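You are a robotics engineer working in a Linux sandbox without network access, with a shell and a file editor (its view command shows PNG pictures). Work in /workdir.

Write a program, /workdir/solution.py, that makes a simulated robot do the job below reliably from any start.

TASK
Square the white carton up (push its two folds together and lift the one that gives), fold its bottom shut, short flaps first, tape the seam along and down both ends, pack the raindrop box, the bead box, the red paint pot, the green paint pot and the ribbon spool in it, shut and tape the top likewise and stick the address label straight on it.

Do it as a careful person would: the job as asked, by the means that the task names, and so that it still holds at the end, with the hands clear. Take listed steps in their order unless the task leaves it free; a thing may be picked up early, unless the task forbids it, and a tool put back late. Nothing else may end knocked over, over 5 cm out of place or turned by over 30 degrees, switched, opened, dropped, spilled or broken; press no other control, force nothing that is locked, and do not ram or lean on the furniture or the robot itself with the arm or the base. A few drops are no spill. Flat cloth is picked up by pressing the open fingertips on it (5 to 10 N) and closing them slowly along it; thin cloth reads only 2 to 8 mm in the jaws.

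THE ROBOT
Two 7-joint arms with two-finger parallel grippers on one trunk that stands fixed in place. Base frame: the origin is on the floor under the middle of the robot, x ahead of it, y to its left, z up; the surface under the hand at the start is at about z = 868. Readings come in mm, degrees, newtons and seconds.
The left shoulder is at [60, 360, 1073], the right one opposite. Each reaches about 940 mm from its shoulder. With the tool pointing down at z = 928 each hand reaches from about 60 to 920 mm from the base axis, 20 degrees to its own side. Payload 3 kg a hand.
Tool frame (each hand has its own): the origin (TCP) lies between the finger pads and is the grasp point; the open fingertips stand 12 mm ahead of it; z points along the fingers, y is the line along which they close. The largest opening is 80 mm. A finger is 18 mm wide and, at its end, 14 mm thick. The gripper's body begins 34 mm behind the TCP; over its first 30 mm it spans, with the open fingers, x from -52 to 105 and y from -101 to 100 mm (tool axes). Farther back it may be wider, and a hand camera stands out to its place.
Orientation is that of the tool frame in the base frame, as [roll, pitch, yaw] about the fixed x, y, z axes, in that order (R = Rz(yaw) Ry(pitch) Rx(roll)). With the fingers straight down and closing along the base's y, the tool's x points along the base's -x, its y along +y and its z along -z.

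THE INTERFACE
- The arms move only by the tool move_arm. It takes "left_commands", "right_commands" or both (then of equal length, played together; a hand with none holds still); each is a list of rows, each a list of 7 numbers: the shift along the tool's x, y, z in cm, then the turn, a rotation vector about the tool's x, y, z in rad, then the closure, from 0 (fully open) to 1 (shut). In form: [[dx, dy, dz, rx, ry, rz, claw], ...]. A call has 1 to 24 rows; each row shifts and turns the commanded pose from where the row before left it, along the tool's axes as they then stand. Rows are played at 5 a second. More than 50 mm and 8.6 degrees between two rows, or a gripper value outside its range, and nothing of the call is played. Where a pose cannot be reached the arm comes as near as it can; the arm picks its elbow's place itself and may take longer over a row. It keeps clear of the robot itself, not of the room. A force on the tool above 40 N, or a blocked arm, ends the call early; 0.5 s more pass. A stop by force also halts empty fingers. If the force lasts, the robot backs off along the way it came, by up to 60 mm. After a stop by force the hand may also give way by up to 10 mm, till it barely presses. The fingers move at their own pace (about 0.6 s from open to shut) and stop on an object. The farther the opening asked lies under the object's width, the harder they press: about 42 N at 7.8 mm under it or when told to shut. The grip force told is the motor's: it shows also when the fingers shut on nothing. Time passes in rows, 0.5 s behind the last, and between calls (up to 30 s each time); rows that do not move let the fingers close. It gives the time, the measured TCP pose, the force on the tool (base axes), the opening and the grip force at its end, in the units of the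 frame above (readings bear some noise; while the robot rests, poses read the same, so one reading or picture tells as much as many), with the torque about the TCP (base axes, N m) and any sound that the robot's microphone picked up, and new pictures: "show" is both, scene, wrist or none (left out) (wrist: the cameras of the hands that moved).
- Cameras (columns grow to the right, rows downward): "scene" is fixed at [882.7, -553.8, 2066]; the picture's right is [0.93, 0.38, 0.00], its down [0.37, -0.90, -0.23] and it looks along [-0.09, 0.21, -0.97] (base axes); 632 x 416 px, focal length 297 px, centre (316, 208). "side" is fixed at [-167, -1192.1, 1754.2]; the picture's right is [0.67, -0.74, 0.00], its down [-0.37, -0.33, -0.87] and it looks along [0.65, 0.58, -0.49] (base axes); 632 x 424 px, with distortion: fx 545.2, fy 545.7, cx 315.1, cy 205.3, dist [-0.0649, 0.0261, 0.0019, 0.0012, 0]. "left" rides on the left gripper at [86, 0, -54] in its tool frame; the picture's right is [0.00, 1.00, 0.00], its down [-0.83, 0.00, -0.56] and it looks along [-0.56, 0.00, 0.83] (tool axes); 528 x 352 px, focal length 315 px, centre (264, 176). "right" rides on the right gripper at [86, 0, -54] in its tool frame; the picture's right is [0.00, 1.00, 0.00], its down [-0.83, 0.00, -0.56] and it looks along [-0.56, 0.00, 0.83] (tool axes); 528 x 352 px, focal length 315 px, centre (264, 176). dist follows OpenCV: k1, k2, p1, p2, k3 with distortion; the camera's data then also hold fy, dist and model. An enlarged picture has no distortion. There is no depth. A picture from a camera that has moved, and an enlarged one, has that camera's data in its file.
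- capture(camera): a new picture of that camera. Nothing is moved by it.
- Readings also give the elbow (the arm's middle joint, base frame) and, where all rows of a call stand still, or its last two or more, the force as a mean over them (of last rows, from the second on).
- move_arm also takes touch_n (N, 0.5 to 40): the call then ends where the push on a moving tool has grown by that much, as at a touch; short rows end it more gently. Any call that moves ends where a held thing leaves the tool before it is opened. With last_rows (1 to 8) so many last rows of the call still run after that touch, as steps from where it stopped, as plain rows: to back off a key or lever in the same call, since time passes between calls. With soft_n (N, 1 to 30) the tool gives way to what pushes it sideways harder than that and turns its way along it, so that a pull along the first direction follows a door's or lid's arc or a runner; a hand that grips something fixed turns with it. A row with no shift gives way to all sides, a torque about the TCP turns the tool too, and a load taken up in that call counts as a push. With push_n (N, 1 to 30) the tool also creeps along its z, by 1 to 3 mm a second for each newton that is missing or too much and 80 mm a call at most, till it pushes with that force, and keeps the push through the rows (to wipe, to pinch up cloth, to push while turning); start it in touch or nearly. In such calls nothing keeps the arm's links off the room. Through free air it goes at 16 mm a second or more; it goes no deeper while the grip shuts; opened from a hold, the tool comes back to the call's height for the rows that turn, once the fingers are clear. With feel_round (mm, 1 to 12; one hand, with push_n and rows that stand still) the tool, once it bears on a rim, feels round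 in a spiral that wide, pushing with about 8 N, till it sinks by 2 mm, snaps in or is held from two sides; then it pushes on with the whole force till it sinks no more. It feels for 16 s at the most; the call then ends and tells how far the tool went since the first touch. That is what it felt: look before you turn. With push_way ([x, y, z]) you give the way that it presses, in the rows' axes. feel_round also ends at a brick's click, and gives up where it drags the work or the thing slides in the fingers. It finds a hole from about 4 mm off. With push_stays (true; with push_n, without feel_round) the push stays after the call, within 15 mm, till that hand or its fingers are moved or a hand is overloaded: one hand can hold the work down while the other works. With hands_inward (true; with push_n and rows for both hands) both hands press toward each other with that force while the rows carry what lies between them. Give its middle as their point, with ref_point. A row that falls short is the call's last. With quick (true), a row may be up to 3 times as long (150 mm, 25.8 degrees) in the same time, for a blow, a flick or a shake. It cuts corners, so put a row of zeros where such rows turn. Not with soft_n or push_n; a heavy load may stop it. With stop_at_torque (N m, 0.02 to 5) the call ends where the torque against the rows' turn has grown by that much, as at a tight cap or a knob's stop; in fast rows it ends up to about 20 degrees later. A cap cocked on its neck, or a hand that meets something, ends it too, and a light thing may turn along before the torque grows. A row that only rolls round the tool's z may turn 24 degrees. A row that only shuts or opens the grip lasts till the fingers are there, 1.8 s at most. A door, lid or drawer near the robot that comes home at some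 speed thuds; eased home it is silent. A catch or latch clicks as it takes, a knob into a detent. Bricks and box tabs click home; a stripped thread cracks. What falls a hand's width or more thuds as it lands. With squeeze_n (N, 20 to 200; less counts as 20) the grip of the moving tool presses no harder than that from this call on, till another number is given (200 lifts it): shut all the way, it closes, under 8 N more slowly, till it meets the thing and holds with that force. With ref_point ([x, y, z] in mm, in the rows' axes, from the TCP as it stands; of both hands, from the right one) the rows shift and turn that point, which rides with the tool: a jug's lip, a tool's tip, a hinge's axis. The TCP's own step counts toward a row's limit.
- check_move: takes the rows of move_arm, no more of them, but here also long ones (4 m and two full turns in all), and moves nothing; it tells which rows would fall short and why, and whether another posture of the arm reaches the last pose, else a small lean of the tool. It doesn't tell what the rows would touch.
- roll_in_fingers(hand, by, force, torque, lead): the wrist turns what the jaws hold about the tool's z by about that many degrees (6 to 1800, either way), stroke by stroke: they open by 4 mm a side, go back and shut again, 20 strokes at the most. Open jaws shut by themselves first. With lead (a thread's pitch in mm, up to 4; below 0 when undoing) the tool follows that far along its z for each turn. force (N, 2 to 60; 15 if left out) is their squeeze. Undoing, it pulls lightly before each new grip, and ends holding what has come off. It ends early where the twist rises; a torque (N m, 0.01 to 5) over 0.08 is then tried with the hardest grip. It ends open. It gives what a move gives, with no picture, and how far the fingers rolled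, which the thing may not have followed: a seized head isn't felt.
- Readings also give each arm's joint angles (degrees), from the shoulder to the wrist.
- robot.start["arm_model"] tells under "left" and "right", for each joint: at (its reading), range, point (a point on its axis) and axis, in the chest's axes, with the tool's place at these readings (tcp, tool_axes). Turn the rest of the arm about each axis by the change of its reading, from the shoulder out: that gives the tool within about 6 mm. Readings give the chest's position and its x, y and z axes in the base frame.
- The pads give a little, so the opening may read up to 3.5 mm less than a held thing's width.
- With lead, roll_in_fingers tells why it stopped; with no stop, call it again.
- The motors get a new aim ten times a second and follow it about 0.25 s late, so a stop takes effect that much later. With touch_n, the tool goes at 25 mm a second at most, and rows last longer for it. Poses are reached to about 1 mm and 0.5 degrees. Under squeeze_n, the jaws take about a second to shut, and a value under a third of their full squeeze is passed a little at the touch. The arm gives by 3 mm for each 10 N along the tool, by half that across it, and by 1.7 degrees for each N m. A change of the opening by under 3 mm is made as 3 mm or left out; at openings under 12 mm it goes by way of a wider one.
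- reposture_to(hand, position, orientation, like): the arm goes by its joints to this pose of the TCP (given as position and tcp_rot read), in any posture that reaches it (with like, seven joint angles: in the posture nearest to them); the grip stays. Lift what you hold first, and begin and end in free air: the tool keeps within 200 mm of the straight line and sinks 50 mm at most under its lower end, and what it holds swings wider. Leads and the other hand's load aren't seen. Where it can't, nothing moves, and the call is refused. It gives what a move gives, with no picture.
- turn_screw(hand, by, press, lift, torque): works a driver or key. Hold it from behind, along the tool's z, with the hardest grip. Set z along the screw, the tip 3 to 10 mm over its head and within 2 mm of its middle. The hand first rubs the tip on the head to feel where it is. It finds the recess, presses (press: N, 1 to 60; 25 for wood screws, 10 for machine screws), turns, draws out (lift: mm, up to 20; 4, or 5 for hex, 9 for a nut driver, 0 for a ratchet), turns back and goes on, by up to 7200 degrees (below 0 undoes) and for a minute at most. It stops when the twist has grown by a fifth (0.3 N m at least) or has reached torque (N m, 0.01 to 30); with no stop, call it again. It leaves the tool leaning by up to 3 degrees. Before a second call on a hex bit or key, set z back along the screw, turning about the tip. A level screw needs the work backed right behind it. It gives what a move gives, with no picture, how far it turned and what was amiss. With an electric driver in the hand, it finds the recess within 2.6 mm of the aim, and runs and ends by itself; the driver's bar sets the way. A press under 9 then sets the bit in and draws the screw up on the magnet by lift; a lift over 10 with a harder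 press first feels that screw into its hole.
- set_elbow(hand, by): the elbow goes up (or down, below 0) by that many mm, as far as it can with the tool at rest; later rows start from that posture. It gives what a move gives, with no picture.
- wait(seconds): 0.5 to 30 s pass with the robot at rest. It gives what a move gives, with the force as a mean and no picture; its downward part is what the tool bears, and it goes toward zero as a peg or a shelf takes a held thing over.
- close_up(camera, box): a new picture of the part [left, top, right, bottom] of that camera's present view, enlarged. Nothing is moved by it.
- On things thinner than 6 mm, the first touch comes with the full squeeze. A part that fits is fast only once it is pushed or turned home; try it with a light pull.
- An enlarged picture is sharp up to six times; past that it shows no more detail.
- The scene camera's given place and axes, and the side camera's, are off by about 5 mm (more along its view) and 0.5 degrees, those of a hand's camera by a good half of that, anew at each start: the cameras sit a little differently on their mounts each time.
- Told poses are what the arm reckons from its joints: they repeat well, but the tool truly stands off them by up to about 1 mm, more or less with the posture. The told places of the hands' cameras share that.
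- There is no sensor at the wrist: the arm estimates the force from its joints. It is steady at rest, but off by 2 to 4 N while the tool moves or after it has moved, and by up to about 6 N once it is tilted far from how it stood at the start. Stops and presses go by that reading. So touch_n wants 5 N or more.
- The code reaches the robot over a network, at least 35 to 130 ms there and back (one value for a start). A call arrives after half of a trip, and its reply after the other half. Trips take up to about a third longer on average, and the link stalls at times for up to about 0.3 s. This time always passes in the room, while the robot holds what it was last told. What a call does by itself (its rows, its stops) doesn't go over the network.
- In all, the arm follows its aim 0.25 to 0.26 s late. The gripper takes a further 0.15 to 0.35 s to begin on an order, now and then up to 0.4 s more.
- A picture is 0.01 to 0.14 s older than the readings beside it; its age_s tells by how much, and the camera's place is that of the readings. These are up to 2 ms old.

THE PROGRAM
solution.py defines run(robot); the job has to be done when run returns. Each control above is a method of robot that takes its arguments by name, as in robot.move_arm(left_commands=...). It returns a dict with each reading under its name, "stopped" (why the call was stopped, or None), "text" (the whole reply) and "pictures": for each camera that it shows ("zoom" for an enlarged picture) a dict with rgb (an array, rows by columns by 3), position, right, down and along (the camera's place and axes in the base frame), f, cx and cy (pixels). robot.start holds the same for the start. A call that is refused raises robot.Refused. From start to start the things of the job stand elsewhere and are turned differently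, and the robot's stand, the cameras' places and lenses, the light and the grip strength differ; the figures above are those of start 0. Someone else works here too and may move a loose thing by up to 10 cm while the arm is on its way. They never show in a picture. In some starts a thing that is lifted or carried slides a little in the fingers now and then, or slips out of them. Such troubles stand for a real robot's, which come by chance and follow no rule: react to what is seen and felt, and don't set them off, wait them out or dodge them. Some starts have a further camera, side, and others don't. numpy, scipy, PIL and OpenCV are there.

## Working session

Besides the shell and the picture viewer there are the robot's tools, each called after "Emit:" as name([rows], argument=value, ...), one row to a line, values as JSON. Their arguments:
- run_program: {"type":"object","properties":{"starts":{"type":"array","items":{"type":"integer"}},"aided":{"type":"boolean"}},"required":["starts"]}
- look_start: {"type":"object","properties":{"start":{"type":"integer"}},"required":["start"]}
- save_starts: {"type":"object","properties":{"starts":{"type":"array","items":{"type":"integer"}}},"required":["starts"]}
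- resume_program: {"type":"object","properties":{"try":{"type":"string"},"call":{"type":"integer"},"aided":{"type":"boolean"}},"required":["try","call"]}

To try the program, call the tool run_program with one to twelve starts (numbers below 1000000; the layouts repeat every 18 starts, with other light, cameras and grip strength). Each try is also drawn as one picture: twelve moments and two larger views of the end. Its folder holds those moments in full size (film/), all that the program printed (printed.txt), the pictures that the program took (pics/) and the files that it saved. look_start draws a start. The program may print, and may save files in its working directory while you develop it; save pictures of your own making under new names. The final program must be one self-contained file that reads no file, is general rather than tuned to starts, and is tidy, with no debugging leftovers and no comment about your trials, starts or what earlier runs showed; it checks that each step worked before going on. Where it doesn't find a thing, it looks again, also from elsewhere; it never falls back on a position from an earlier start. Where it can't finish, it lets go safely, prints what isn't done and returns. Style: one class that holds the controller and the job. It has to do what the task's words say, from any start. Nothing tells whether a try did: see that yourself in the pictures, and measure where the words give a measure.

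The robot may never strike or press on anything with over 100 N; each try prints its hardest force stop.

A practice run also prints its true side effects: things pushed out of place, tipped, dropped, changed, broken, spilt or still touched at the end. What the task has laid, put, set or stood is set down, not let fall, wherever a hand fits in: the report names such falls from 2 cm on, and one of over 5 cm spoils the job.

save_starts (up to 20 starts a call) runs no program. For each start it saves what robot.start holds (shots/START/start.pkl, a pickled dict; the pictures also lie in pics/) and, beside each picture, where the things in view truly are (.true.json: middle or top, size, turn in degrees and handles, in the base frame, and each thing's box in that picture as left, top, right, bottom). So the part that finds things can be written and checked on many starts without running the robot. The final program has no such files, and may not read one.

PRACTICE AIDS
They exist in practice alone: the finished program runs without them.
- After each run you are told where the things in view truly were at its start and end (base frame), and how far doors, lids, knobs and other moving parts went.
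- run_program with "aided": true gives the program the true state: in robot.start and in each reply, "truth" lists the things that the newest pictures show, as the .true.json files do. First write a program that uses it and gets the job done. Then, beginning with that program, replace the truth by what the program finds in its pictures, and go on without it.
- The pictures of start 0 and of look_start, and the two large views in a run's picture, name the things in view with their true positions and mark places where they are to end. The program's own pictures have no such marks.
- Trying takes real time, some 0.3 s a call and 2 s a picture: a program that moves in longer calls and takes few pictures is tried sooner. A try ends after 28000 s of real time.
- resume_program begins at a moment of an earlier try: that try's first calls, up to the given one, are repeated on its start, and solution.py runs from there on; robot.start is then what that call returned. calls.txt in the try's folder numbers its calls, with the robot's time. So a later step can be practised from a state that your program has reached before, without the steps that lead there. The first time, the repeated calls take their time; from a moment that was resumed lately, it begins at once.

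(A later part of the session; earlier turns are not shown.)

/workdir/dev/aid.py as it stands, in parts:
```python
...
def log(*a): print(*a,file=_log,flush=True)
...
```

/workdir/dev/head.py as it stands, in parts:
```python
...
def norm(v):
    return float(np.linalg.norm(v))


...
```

```bash
cd /workdir/dev; ./G 100_start2009 tape2 2>/dev/null| cut -d'|' -f1 | sed 's/ q\[.*\] e\[[^]]*\]//' | awk '/meet_end/&&!on{on=1} on{print} /parted/{if(on)exit}' | cut -c1-95 | sed -n 4,22p; echo; grep -A16 'start_tape' ../runs/100_start2000/log.txt | grep -A22 '^1168' | cut -d'|' -f1 | cut -c1-90 | head -14; echo; ./G 100_start1009 tape2 2>/dev/null| cut -d'|' -f1 | grep 'start_tape\|meet_end' | cut -c1-95; ./G 100_start2003 shut2 2>/dev/null | head -24 | cut -c1-170 | grep -v 'park\|search'; ls ../runs/100_start2003/a*
```

```text
1135 roll_tape.start_tape R[765 -102 1136] F[6 1 -8] w23 heard=rip 
1137 attempt.roll_tape R[733 -107 1159] F[2 1 -7] w22 
1142 roll_tape.feel R[733 -106 1154] F[1 0 -2] w22 heard=rip 
1142 roll_tape.feel R[733 -106 1154] F[0 0 2] w22 
1143 roll_tape.roll_on_top R[728 -108 1154] F[2 0 1] w22 
1144 roll_tape.roll_on_top R[711 -110 1154] F[2 2 1] w22 heard=rip 
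1146 roll_tape.roll_on_top R[682 -115 1154] F[3 1 2] w22 heard=rip 
1147 roll_tape.roll_on_top R[647 -120 1154] F[4 0 4] w22 heard=rip 
1148 roll_tape.roll_on_top R[608 -127 1154] F[4 0 5] w22 heard=rip 
1149 attempt.roll_tape L[530 -136 982] F[-1 2 -3] w48 
1152 attempt.roll_tape L[604 -46 980] F[0 1 1] w0 heard=rip 
1157 roll_tape.feel L[604 -46 978] F[-4 2 19] w0 
1158 roll_tape.roll_on_top R[603 -128 1156] F[3 0 6] w26 
1160 roll_tape.roll_on_top R[573 -132 1156] F[5 1 7] w26 
1161 roll_tape.roll_on_top R[543 -137 1156] F[4 1 5] w26 
1162 roll_tape.roll_on_top R[520 -140 1157] F[3 2 6] w24 
1163 attempt.roll_tape R[510 -142 1160] F[3 1 -8] w22 heard=snap 
1165 swivel.reposture R[510 -143 1160] F[1 0 -8] w22 
1170 attempt.roll_tape R[337 -169 1066] F[1 0 -6] w22 

1168 roll_tape.start_tape R[ 704 -161 1138] F[ 7 -2 -6] w24 heard=rip 
1171 attempt.roll_tape R[ 683 -165 1161] F[ 2 -4 -5] w22 q[-31  37  38  92  77  97  53] e[
1172 roll_tape.feel R[ 683 -165 1160] F[ 2 -4 -5] w22 
1172 roll_tape.feel R[ 683 -164 1159] F[ 3 -4 -5] w22 
1173 roll_tape.feel R[ 682 -164 1158] F[ 3 -4 -4] w22 
1174 roll_tape.feel R[ 683 -164 1157] F[ 3 -4 -3] w22 
1175 roll_tape.feel R[ 683 -164 1156] F[ 3 -5  1] w22 
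1176 roll_tape.feel R[ 683 -164 1157] F[ 4 -5  4] w22 
1176 roll_tape.roll_on_top R[ 678 -165 1157] F[ 4 -4  4] w22 
1177 roll_tape.roll_on_top R[ 661 -168 1156] F[ 4 -4  5] w22 
1178 roll_tape.roll_on_top R[ 631 -175 1156] F[ 4 -3  4] w22 
1180 roll_tape.roll_on_top R[ 597 -182 1156] F[ 4 -4  6] w22 heard=snap 
1182 roll_tape.roll_on_top R[ 558 -190 1156] F[ 5 -3  8] w22 
1182 attempt.roll_tape L[ 484 -203  981] F[1 1 0] w48 q[ 42  24  13 105 -45  33  72] e[ 19

1162 start_tape.meet_end R[732 -156 1076] F[-1 1 -6] w22 
1168 meet_end.feel R[722 -158 1077] F[4 2 -5] w22 
1170 roll_tape.start_tape R[714 -161 1108] F[4 3 -6] w23 
1171 roll_tape.start_tape R[732 -156 1105] F[-1 1 -6] w22 
1172 start_tape.meet_end R[732 -156 1077] F[0 1 -5] w22 
1182 meet_end.feel R[715 -160 1077] F[2 1 -6] w23 
1184 roll_tape.start_tape R[707 -162 1109] F[3 2 -7] w24 
1185 roll_tape.start_tape R[732 -156 1105] F[-2 1 -5] w22 
1186 start_tape.meet_end R[732 -156 1076] F[1 1 -5] w22 
1196 meet_end.feel R[715 -160 1077] F[2 2 -6] w23 
1198 roll_tape.start_tape R[707 -162 1108] F[3 1 -5] w24 
1199 roll_tape.start_tape R[732 -156 1105] F[-1 1 -5] w22 
1201 start_tape.meet_end R[732 -156 1077] F[-2 1 -5] w22 
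1211 meet_end.feel R[716 -160 1077] F[3 1 -5] w23 
1212 roll_tape.start_tape R[707 -162 1109] F[3 3 -5] w24 
1214 roll_tape.start_tape R[732 -157 1106] F[-1 -1 -6] w22 
1313 start_tape.meet_end R[729 -156 1077] F[-1 -1 -6] w22 
1319 meet_end.feel R[719 -158 1078] F[2 3 -6] w22 heard=rip 
1323 meet_end.feel R[712 -160 1078] F[4 2 -6] w23 
1325 roll_tape.start_tape R[704 -161 1109] F[3 2 -6] w24 heard=snap, rip 
1326 roll_tape.start_tape R[698 -163 1135] F[4 2 -7] w25 heard=rip 
1364 roll_tape.meet_end R[286 -259 1053] F[-1 0 -6] w22 
1370 meet_end.feel R[296 -257 1054] F[-6 -2 -4] w22 heard=rip 
1374 meet_end.feel R[303 -255 1054] F[-7 -2 -4] w24 
== shut2 t=976.7
SEE carton 2 [-0.4 5. -0.3] (array([503.3, -199.6]), 75.7)
SKEW 1.7 [0. 0. 0. 0.] C[405 -180 915] y76 t90 lb90 fb90 lw88 bb90 rb90
994 attempt.grip_flaps L[417 -124 1091] F[1 0 1] w44 q[26 9 29 104 -5 67 -47] e[154 268 1372] 
996 attempt.grip_flaps L[417 -124 1028] F[1 2 0] w44 q[26 13 28 109 -7 59 -45] e[169 261 1364] 
999 attempt.grip_flaps R[590 -275 1097] F[0 -2 1] w44 q[16 -2 -7 117 0 65 -66] e[126 -351 1393] 
1000 attempt.grip_flaps R[589 -274 1034] F[2 -2 -1] w44 q[15 0 -6 123 1 56 -66] e[144 -346 1388] 
1006 <genexpr>.feel R[589 -274 1028] F[0 -2 4] w44 
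1008 attempt.grip_flaps L[417 -124 1027] F[3 -1 5] w3 q[26 12 28 110 -7 58 -45] e[168 261 1365] R[590 -274 1028] F[2 -1 4] w3 q[15 0 -6 124 0 54 -67] e[145 -346 1388] | C
1013 attempt.carry_by_flaps L[575 -89 1035] F[-6 -2 -3] w3 q[17 28 29 87 -14 67 -117] e[253 258 1316] R[516 -310 1042] F[4 1 -2] w3 q[10 -13 -4 137 0 55 -5] e[69 -364 139
1014 attempt.carry_by_flaps L[576 -90 1027] F[-3 -2 5] w3 q[17 29 29 88 -15 66 -117] e[254 257 1314] R[516 -311 1030] F[3 -5 1] w3 q[10 -12 -4 139 0 53 -5] e[73 -364 1399
1017 attempt.carry_by_flaps L[572 -71 1024] F[-3 0 4] w3 q[5 20 36 107 -2 42 -127] e[228 296 1345] R[520 -329 1026] F[1 -2 0] w3 q[10 -9 -11 136 17 58 -23] e[91 -372 1398
1020 fold_shut.place_carton L[572 -70 1025] F[-1 -1 -1] w44 R[519 -329 1026] F[-1 0 1] w44 | C[520 -100 915] y12 t90 lb90 fb90 lw88 bb90 ft-15 rb90 bt-15
1020 fold_shut.place_carton R[523 -351 1097] F[1 -3 0] w44 
1024 fold_shut.place_carton L[567 -49 1091] F[0 -2 -2] w44 
../runs/100_start2003/a0621_tapedfar.png
../runs/100_start2003/a0621_tapednear.png
../runs/100_start2003/a1078_setback.png
../runs/100_start2003/a1344_tapedfar.png
../runs/100_start2003/a1344_tapednear.png
../runs/100_start2003/a1450_label.png
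```

```bash
cd /workdir/dev
python3 - <<'EOF'
import glob,re,collections,numpy as np
D=collections.defaultdict(list)
for f in glob.glob('/workdir/runs/100_*/log.txt'):
    for l in open(f):
        m=re.match(r'OFF (\S+) (\S+) \[(.*)\] (\S+)',l)
        if m: D[m[1],m[2]].append((np.linalg.norm([float(x) for x in m[3].split()]),float(m[4])))
for k,v in sorted(D.items(),key=lambda kv:-len(kv[1]))[:22]:
    v=np.array(v); print(k,len(v),'max',v[:,0].max().round(1),'med',np.median(v[:,0]).round(1),'ang',np.median(v[:,1]),v[:,1].max())
EOF
grep -n '^11[5-9][0-9] ' ../runs/100_start2000/log.txt | grep -v feel | cut -c1-230 | sed 's/ \+/ /g' | sed -n '2,4p;7,9p'; grep ' 116[0-9]\.\| 117[01]\.' ../runs/100_start2000/calls.txt | tail -4; ls ../runs/100_start2000/a*
```

```text
('fold_short_flaps', 'right') 68 max 6.6 med 4.8 ang 0.9 1.0
('<genexpr>', 'left') 61 max 7.0 med 3.2 ang 0.4 0.7
('park', 'left') 49 max 8.2 med 3.2 ang 0.4 0.8
('press', 'left') 38 max 6.5 med 3.4 ang 0.4 0.8
('look', 'left') 37 max 4.4 med 3.1 ang 0.4 0.8
('grip_flaps', 'left') 36 max 5.1 med 3.3 ang 0.4 0.7
('place_carton', 'left') 32 max 7.2 med 3.7 ang 0.5 1.4
('travel', 'left') 31 max 5.2 med 3.1 ang 0.5 0.9
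('put_gun_back', 'right') 30 max 5.2 med 3.2 ang 0.6 1.8
('roll_tape', 'right') 24 max 4.3 med 2.9 ang 0.3 0.6
('carry_by_flaps', 'left') 23 max 4.3 med 3.1 ang 0.4 0.8
('place_carton', 'right') 23 max 7.3 med 3.3 ang 0.5 1.6
('squeeze', 'left') 20 max 4.3 med 3.0 ang 0.3 0.6
('take', 'left') 19 max 3.8 med 3.1 ang 0.5 0.9
('press', 'right') 19 max 7.7 med 3.1 ang 0.4 1.0
('hold_flaps', 'left') 18 max 4.5 med 3.5 ang 0.4 0.6
('meet_end', 'right') 18 max 3.5 med 2.9 ang 0.4 1.0
('roll_on_top', 'right') 17 max 4.6 med 2.8 ang 0.3 0.6
('squeeze', 'right') 16 max 4.6 med 3.2 ang 0.3 0.6
('rise', 'left') 15 max 4.4 med 3.1 ang 0.4 0.8
('jaws', 'left') 15 max 4.8 med 3.3 ang 0.4 0.9
('fold_long_flaps', 'left') 11 max 5.0 med 3.2 ang 0.4 0.7
760:1155 attempt.roll_tape R[ 733 -154 1080] F[ 1 -2 -4] w22 q[-24 51 34 79 73 94 57] e[ 344 -438 1215] | C[547 -90 915] y12 t90 bb90 rb90 fb90 lb90 lw90 lt90 ft90 bt90 rt89
761:1156 start_tape.meet_end R[ 735 -153 1079] F[ 2 -2 -4] w22 | C[547 -90 915] y12 t90 bb90 rb90 fb90 lb90 lw90 lt90 ft90 bt90 rt89
774:1167 roll_tape.start_tape R[ 711 -159 1111] F[ 6 -1 -5] w24 heard=rip, snap, rip | C[547 -90 915] y12 t90 bb90 rb90 fb90 lb90 lw90 lt90 ft90 bt90 rt89
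783:1176 roll_tape.roll_on_top R[ 678 -165 1157] F[ 4 -4 4] w22 | C[546 -90 915] y12 t90 bb90 rb90 fb90 lb90 lw90 lt90 ft90 bt90 rt89
784:1177 roll_tape.roll_on_top R[ 661 -168 1156] F[ 4 -4 5] w22 | C[546 -90 915] y12 t90 bb90 rb90 fb90 lb90 lw90 lt90 ft90 bt90 rt89
785:1178 roll_tape.roll_on_top R[ 631 -175 1156] F[ 4 -3 4] w22 | C[546 -90 915] y12 t90 bb90 rb90 fb90 lb90 lw90 lt90 ft90 bt90 rt89
696 1166.7 s move_arm
697 1168.1 s move_arm
698 1170.7 s move_arm
699 1171.5 s move_arm
../runs/100_start2000/a0604_tapedfar.png
../runs/100_start2000/a0604_tapednear.png
../runs/100_start2000/a1217_setback.png
../runs/100_start2000/a1408_tapedfar.png
../runs/100_start2000/a1408_tapednear.png
../runs/100_start2000/a1554_label.png
```

```bash
cd /workdir/dev; wc -l head.py job.py job2.py see.py; cat head.py
```

```text
  447 head.py
  667 job.py
  177 job2.py
  282 see.py
 1573 total
"""Makes up a flat carton, packs five things in it, tapes it shut and labels it.

Lengths are in mm, angles in degrees, forces in N, all in the robot's base frame unless
they go through `at`, which takes the standing carton's frame: origin on the bench under
its middle, x along the seam away from the robot, y to the left, z up.
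"""
import contextlib
import functools
import itertools
import math
from types import SimpleNamespace

import cv2
import numpy as np
from scipy import ndimage, optimize
from scipy.spatial.transform import Rotation

X, Y, Z = np.eye(3)


def vec(*values):
    return np.array(values, float)


def norm(v):
    return float(np.linalg.norm(v))


def turn(axis, degrees):
    return Rotation.from_rotvec(axis * math.radians(degrees)).as_matrix()


def sincos(degrees):
    return math.sin(math.radians(degrees)), math.cos(math.radians(degrees))


def wrap(degrees, period=360):
    return (degrees + period / 2) % period - period / 2


def frame(z, x):
    """Tool orientation with the fingers along z and the camera on the side of x."""
    return np.column_stack([x, np.cross(z, x), z])


def down(yaw=0):
    """Fingers straight down; at yaw 0 the camera is on the robot's side."""
    return turn(Z, yaw) @ frame(-Z, -X)


def outline(middle, yaw, x0, x1, y0, y1):
    """Corners, seen from above, of a rectangle that is given in a turned frame."""
    corners = np.array([[x0, y0], [x1, y0], [x1, y1], [x0, y1]], float)
    return corners @ turn(Z, yaw)[:2, :2].T + middle[:2]


def around(p, reach):
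    return p[0] - reach, p[0] + reach, p[1] - reach, p[1] + reach


def gap(a, b):
    """Room between two rectangles; below zero where they overlap."""
    sides = np.array([a[1] - a[0], a[3] - a[0], b[1] - b[0], b[3] - b[0]])
    sides /= np.linalg.norm(sides, axis=1, keepdims=True)
    pa, pb = a @ sides.T, b @ sides.T
    return float(np.maximum(pa.min(0) - pb.max(0), pb.min(0) - pa.max(0)).max())


def block(middle, yaw, box, z0, z1):
    """Corners of a block that stands on `outline(middle, yaw, *box)`."""
    return np.array([(*corner, z) for corner in outline(middle, yaw, *box) for z in (z0, z1)])


def drum(middle, radius, z0, z1):
    return np.array([(*(middle[:2] + radius * vec(*sincos(angle))), z)
                     for angle in range(0, 360, 18) for z in (z0, z1)])


def project(view, points):
    seen = (points - view.eye) @ view.axes.T
    return seen[..., :2] / np.maximum(seen[..., 2:], 20) * view.focus + view.centre


def sample(view, image, points):
    """The image's values at a grid of points; zero outside it."""
    where = project(view, points).astype(np.float32)
    return cv2.remap(image, where[..., 0], where[..., 1], cv2.INTER_LINEAR)


def shade(view, colour):
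    """From 0 to 1, how much each pixel has that colour."""
    red, blue, light = view.red, view.blue, view.light
    margins = {
        "white": lambda: (blue - red + 0.42, 0.25 - blue + red, 0.25 - abs(red), (light + 1.2) / 3),
        "paper": lambda: (blue - red + 0.42, 0.25 - blue + red, 0.25 - abs(red), (light + 0.3) / 3),
        "dark": lambda: (blue - red + 0.42, 0.25 - abs(red), (-0.55 - light) / 3),
        "wood": lambda: (red - 0.1, 0.45 - red, -0.15 - blue, (light + 0.9) / 3),
        "brown": lambda: (red - 0.1, 0.5 - red, -0.15 - blue, (-0.4 - light) / 2),
        "tape": lambda: (red - 0.2, -0.2 - blue),
        "blue": lambda: (blue - red - 0.45,),
        "green": lambda: (-0.1 - red, -0.15 - blue),
        "pink": lambda: (red - 0.2, blue - 0.04 * red, (light + 0.9) / 3),
        "red": lambda: (red - 0.62 + 0.25 * light, blue + 0.5 * red, 0.04 * red - blue, (light + 1.2) / 3),
        "orange": lambda: (2 * (red - np.clip(0.39 - 0.35 * light, 0.3, 0.5)), -0.65 * red - blue,
                           blue + 1.8 * red, (light + 1) / 3)}[colour]()
    return np.clip(0.5 + 8 * np.minimum.reduce(margins), 0, 1) * view.free


def cover(views, images, solids):
    """Sum and mean of the images' values under the silhouettes of convex solids."""
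    total, area = 0, 1
    for view, score in zip(views, images):
        mask = np.zeros(score.shape, np.uint8)
        for solid in solids:
            cv2.fillConvexPoly(mask, cv2.convexHull((project(view, solid) * 16).astype(np.int32)), 1, shift=4)
        mask[FINGER_ROW:] = 0
        count = cv2.countNonZero(mask)
        total, area = total + cv2.mean(score, mask)[0] * count, area + count
    return total, total / area


def share(views, colour, solids):
    """How much of the solids' silhouettes has that colour."""
    return cover(views, [shade(view, colour) for view in views], solids)[1]


def scores(views, colours):
    """From -1 to 1, how much each pixel has the colours, which are given with their weights."""
    return [np.minimum(sum(weight * shade(view, colour) for colour, weight in colours.items()), 2) - 1
            for view in views]


def fit(views, colours, shape, guesses, steps):
    """Parameters that lay the silhouettes of `shape` over the colours."""
    images = scores(views, colours)

    def misfit(params):
        return -cover(views, images, shape(params))[0]

    best = min((vec(*guess) for guess in guesses), key=misfit)
    for scale in (1, 0.5, 0.15):
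        simplex = best + np.vstack([np.zeros(len(best)), np.diag(steps) * scale])
        best = optimize.minimize(misfit, best, method="Nelder-Mead", options={
            "initial_simplex": simplex, "xatol": 0.1, "fatol": 1, "maxfev": 60 * len(best), "adaptive": True}).x
    return best


BENCH = 868.0
HANDS = ("left", "right")
SIDE = {"left": 1, "right": -1}
SHOULDER = {"left": vec(60, 360, 1073), "right": vec(60, -360, 1073)}
PARKED = [-12.0, -38.0, -4.0, 131.0, -3.0, 87.0, -16.0]     # joint angles
ELBOW_OUT = [-65.0, 15.0, 35.0, 90.0, -10.0, 77.0, -45.0]   # keeps the taping arm off the other hand
SHUT_ON_THING = 14      # opening asked for when gripping a small thing
TIP = 12                # from the TCP to the fingertips
CAMERA = vec(86, 0, -54)                # a hand's camera in its tool frame
CAMERA_PITCH = 34                       # how far it looks across the fingers
PAD_CORNER = vec(3, 39.5, 14)           # what it sees of an open finger's black pad
FINGER_ROW = 254                        # below this row the fingers are in its picture

HALF_LONG, HALF_WIDE = 118.5, 103.5     # the squared carton's outer faces from its middle
BODY = (-HALF_LONG, HALF_LONG, -HALF_WIDE, HALF_WIDE)
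SHORT_HINGE, LONG_HINGE = 116.7, 101.7  # the flaps' hinges from its middle
FLAP = 100
FLAP_GRIP = 65                          # from a flap's hinge to the TCP, with the palm on its edge
TOP_UPTURNED, TOP_UPRIGHT = 192, 93.8   # height of the long flaps' hinges
FLOOR = 7.5                             # height of the upright carton's inside
OVER_FLAPS = BENCH + 244                # what hangs in the jaws there clears the open carton
LOWEST = 32                             # any lower over it, the wrist would bear on the flaps
PINCH = 157                             # height at which the lying tube is pinched
TURN_PINCH = 70                         # and the carton, from its bottom, to turn it over
OPEN, SPLAYED, AJAR = (0, 0, 0, 0), (-17, -17, 0, 0), (47, 47)     # flap angles, long ones first
FLAT = (-146, 146, -315, 115)           # the flat carton about its front wall's middle

GUN_GRIP = vec(-33, -17, 1)             # gun's frame: x to its nose, y to its roll's side
GUN_HAND = turn(Y, 15) @ down()         # leaning to the nose keeps both carton ends in reach
GUN_ROLLER = vec(142, -48, 0)
GUN_ROLL = vec(37, 11, 0)
GUN_TOE = vec(147, -54, -29)
GUN_HANDLE = 22         # between the jaws
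ON_END = HALF_LONG + 12                 # the roller's axle when it touches an end wall
ROLLING = 9             # the force on it
TAPE_END = 58           # how far the tape runs down each end
LABEL_PLACE = 51        # from the seam to the label's middle
LABEL_HEIGHT = 75       # on its feeder
LABEL, FEEDER = (-60, 60, -46, 46), (-37, 83, -60, 60)      # both about the label's middle

COLOURS = {"raindrop box": "blue", "bead box": "orange", "red paint pot": "red",
           "green paint pot": "green", "ribbon spool": "pink"}
# name: (width, length, height, round)
THINGS = {"raindrop box": (50, 80, 32, False), "bead box": (45, 60, 35, False),
          "red paint pot": (40, 40, 45, True), "green paint pot": (40, 40, 45, True),
          "ribbon spool": (48, 48, 26, True)}
# The hand fits only into the carton's middle, so the spool rides on the raindrop box.
SPOTS = (0, -43, -90), (0, 42, 90), (25, 10, 45), (-25, 10, 135), (25, -10, -45), (-25, -10, -135)  # TCP and yaw
# name: (spot, height under the thing, grasp's turn on it, its shift along it)
PACKED = {"raindrop box": (SPOTS[0], 0, 0, 15), "bead box": (SPOTS[1], 0, 90, 13),
          "red paint pot": (SPOTS[2], 0, 0, 0), "green paint pot": (SPOTS[3], 0, 0, 0),
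          "ribbon spool": (SPOTS[0], 32, 0, 0)}


def spare(hand, p, along=-Z):
    """How much farther the arm could stretch with its TCP at p and its fingers along that way."""
    wrist = p - 207 * along - SHOULDER[hand]
    ahead = float(wrist @ along)
    return 715 - math.hypot(ahead, norm(wrist - ahead * along) - 88)


def in_reach(hand, p, along=-Z):
    """p, or a point nearer the shoulder that the hand reaches."""
    back = (SHOULDER[hand] - p) * vec(1, 1, 0)
    return next((q for q in (p + back * k for k in np.arange(0, 1, 0.01)) if spare(hand, q, along) > 8), p)


def leaning(hand, p, yaw):
    """The least turn of a hand's fingers toward its camera's side with which it reaches p, as far as that helps."""
    return max((turn(Y, lean) for lean in range(0, 40, 5)),
               key=lambda lean: min(spare(hand, p, down(yaw) @ lean @ Z), 5))


def azimuth(hand, p):
    """The direction from that hand's shoulder to p."""
    arm = p - SHOULDER[hand]
    return math.degrees(math.atan2(arm[1], arm[0]))


class Stuck(Exception):
    """A step did not work and the job cannot go on."""


class Packer:
    def __init__(self, robot):
        self.robot = robot
        self.reply = robot.start
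        self.aim = {hand: self.pose(hand) for hand in HANDS}
        self.opening = {hand: self.width(hand) for hand in HANDS}
        self.heard = ""
        self.mount = {hand: np.zeros(3) for hand in HANDS}      # the cameras' offsets
        self.wood = {hand: vec(190, 146, 94) for hand in HANDS}  # the bench's colour in them
        self.edge = None        # x of the bench's front edge
        self.left_end = None    # y up to which the bench is free of the brown box
        self.flat = None        # places are (point, yaw)
        self.gun = None
        self.label = None
        self.things = {}        # those still on the bench
        self.size = dict(THINGS)    # as they lie
        self.fallen = set()     # those that may lie on another side than at first
        self.squaring = None    # where the carton is squared up, taped and packed
        self.station = None
        self.packing = None
        self.carton = None
        self.top = None         # height of its long flaps' hinges
        self.flaps = OPEN       # angles of the flaps that stand up
        self.skew = 0           # how far it is out of square
        self.pinch_half = None  # from its middle to the fingertips, while it is pinched
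        self.views = []         # the last pictures of it
        self.way_back = []      # for the tape gun, from where it is at work

    # ------------------------------------------------------------------ moving

    def pose(self, hand):
        angles = self.reply[hand + "_tcp_rot"]
        return (vec(*self.reply[hand + "_position"]),
                Rotation.from_euler("xyz", angles, degrees=True).as_matrix())

    def force(self, hand):
        return vec(*self.reply[hand + "_ft_force"])

    def width(self, hand):
        return self.reply[hand + "_gripper_width"]

    def joints(self, hand):
        return vec(*self.reply[hand + "_joint angles"])

    def holds(self, hand, span):
        return span - 7.5 < self.width(hand) < span + 6

    def carries(self, hand):
        return self.width(hand) > SHUT_ON_THING + 6

    def rows(self, ways, mm, deg):
        """Cuts way points (position, orientation, opening; None keeps) into rows."""
        now = {hand: (*self.aim[hand], self.opening[hand]) for hand in ways}
        rows = {hand: [] for hand in ways}
        ends = {hand: [] for hand in ways}
        for i in range(max(map(len, ways.values()))):
            legs = {}
            for hand, way in ways.items():
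                asked = tuple(way[min(i, len(way) - 1)]) + (None, None)
                goal = tuple(old if new is None else new for old, new in zip(now[hand], asked))
                twist = Rotation.from_matrix(now[hand][1].T @ goal[1]).as_rotvec()
                legs[hand] = goal, goal[0] - now[hand][0], twist
            count = max(max(math.ceil(norm(shift) / mm - 1e-6), 1,
                            math.ceil(math.degrees(norm(twist)) / deg - 1e-6))
                        for _, shift, twist in legs.values())
            for hand, (goal, shift, twist) in legs.items():
                p, R, _ = now[hand]
                for _ in range(count):
                    step = R.T @ shift / count / 10
                    rows[hand].append([*map(float, step), *map(float, twist / count),
                                       float(np.clip(1 - goal[2] / 80, 0, 1))])
                    p, R = p + shift / count, R @ Rotation.from_rotvec(twist / count).as_matrix()
                    ends[hand].append((p, R, goal[2]))
                now[hand] = goal
        return rows, ends

    def move(self, mm=40, deg=8, options=None, **ways):
        """Leads one hand or both through way points; tells whether they got there."""
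        rows, ends = self.rows(ways, mm, deg)
        count = len(next(iter(rows.values())))
        for first in range(0, count, 24):
            commands = {hand + "_commands": rows[hand][first:first + 24] for hand in ways}
            self.reply = self.robot.move_arm(**commands, **(options or {}))
            self.heard += self.reply.get("heard") or ""
            failed = bool(self.reply["stopped"]) or "short by" in self.reply["text"]
            for hand in ways:
                p, R, self.opening[hand] = ends[hand][min(first + 24, count) - 1]
                self.aim[hand] = p, R
            if failed:
                self.settle(*(HANDS if self.reply["stopped"] else ways))
                return False
        return True

    def must(self, mm=40, deg=8, **ways):
        if not self.move(mm, deg, **ways):
            raise Stuck(self.reply["stopped"] or "a place is out of reach")

    def attempt(self, *steps):
        """Tells whether the steps went through."""
        try:
            for step in steps:
                step()
        except (Stuck, self.robot.Refused) as trouble:
            print("Setback:", trouble)
            return False
        return True

    def shift(self, mm=40, **steps):
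        self.must(mm, **{hand: [(self.aim[hand][0] + step,)] for hand, step in steps.items()})

    def rise(self, hand, z):
        """Up to that height: straight as far as the arm reaches, then toward the shoulder."""
        p, R = self.aim[hand]
        way = [(in_reach(hand, vec(p[0], p[1], height), R[:, 2]),) for height in np.linspace(p[2], z, 4)[1:]]
        return p[2] > z - 10 or self.move(mm=25, **{hand: way})

    def descend(self, hand, p):
        """Down to p, the last part gently; tells whether the way was free."""
        if self.aim[hand][0][2] > p[2] + 70 and not self.move(mm=25, **{hand: [(p + 60 * Z,)]}):
            return False
        self.true_up(hand)
        return self.move(mm=12, options={"touch_n": 12}, **{hand: [(p,)]})

    def true_up(self, *hands):
        """In free air: forgets what the rows have added up to, which drifts, for the measured position."""
        for hand in hands:
            self.aim[hand] = self.pose(hand)[0], self.aim[hand][1]

    def settle(self, *hands):
        """Takes the measured poses as the commanded ones, as the robot does after a stop."""
        for hand in hands:
            self.aim[hand] = self.pose(hand)

    def jaws(self, hand, opening):
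        self.must(**{hand: [(None, None, opening)] * 4})

    def feel(self, hand, way, newtons, limit, step=1.5):
        """Creeps along `way` till the push has grown by `newtons`; tells how far it went."""
        before, gone = self.force(hand), 0
        while gone < limit:
            self.shift(**{hand: way * step})
            gone += step
            if (before - self.force(hand)) @ way >= newtons:
                return gone
        return None

    def heading(self, hand):
        """Yaw of a hand that points down, unwound by the wrist's last joint."""
        p, R = self.aim[hand]
        wound = azimuth(hand, p) + SIDE[hand] * self.joints(hand)[6]
        return wound + wrap(math.degrees(math.atan2(-R[0, 1], R[1, 1])) - wound)

    def unwound(self, hand, p, yaw):
        """The same yaw within the wrist's range at p, and the room left to its ends."""
        middle = azimuth(hand, p) - SIDE[hand] * 45
        return middle + wrap(yaw - middle), 164 - abs(wrap(yaw - middle))

    def swing(self, hand, p, yaw, opening=None):
        """Way points to p, with the fingers down, turning the way that the wrist can."""
        start, first = self.aim[hand][0], self.heading(hand)
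        last = self.unwound(hand, p, yaw)[0]
        parts = max(1, math.ceil(abs(last - first) / 75))
        return [(start + (p - start) * k / parts, down(first + (last - first) * k / parts), opening)
                for k in range(1, parts + 1)]

    def travel(self, hand, p, yaw, opening=None):
        """Takes a hand over p with its fingers down, high enough to pass all that is on the bench."""
        low = self.carton is None and max(p[1], self.aim[hand][0][1]) < self.left_end - 135
        z = BENCH + 125 if low else OVER_FLAPS
        if not self.rise(hand, z) and self.reply["stopped"]:
            return False
        return self.move(mm=35, **{hand: self.swing(hand, in_reach(hand, vec(p[0], p[1], z)), yaw, opening)})

    def reposture(self, hand, p, R, like):
        angles = Rotation.from_matrix(R).as_euler("xyz", degrees=True)
        with contextlib.suppress(self.robot.Refused):
            self.reply = self.robot.reposture_to(hand=hand, position=p.tolist(), orientation=angles.tolist(), like=like)
        self.settle(hand)

    def swivel(self, hand, by):
        """Swings the elbow outward while the hand stays."""
        self.reposture(hand, *self.aim[hand], (self.joints(hand) + vec(-by, 0, by, 0, 0, 0, 0)).tolist())

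    def park(self, *hands):
        """Takes hands that are clear of things up and aside, into a plain posture."""
        homes = {hand: vec(380, 480 * SIDE[hand], 1230) for hand in hands}
        homes = {hand: home for hand, home in homes.items() if norm(self.aim[hand][0] - home) > 5}
        for hand in homes:
            self.rise(hand, 1160)
        if homes:
            self.move(mm=48, **{hand: self.swing(hand, home, 0) for hand, home in homes.items()})
        for hand, home in homes.items():
            if np.abs(self.joints(hand) - PARKED).max() > 15:
                self.reposture(hand, home, down(), PARKED)
            elif norm(self.pose(hand)[0] - self.aim[hand][0]) > 2.5:
                self.settle(hand)

    def withdraw(self):
        """After a setback: sets down what is pinched between the hands, draws them back and parks them."""
        if self.pinch_half:
            sink = self.aim["left"][0][2] - BENCH - TURN_PINCH
            self.move(mm=10, options={"touch_n": 6}, **{hand: [(self.aim[hand][0] - sink * Z,)] for hand in HANDS})
            self.pinch_half = None
        for hand in HANDS:
            p, R = self.aim[hand]
            self.move(mm=15, **{hand: [(None, None, max(self.opening[hand], 20))] * 3 + [(p - 60 * R[:, 2],)]})
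        self.park(*HANDS)

    def at(self, x, y, z, R=None, opening=None, back=0):
        """Way point in the carton's frame, z from the long flaps' hinges."""
        middle, yaw = self.carton
        M = turn(Z, yaw)
        p = vec(middle[0], middle[1], BENCH + self.top) + M @ vec(x, y, z)
        if R is None:
            return p
        return p - back * (M @ R)[:, 2], M @ R, opening
```

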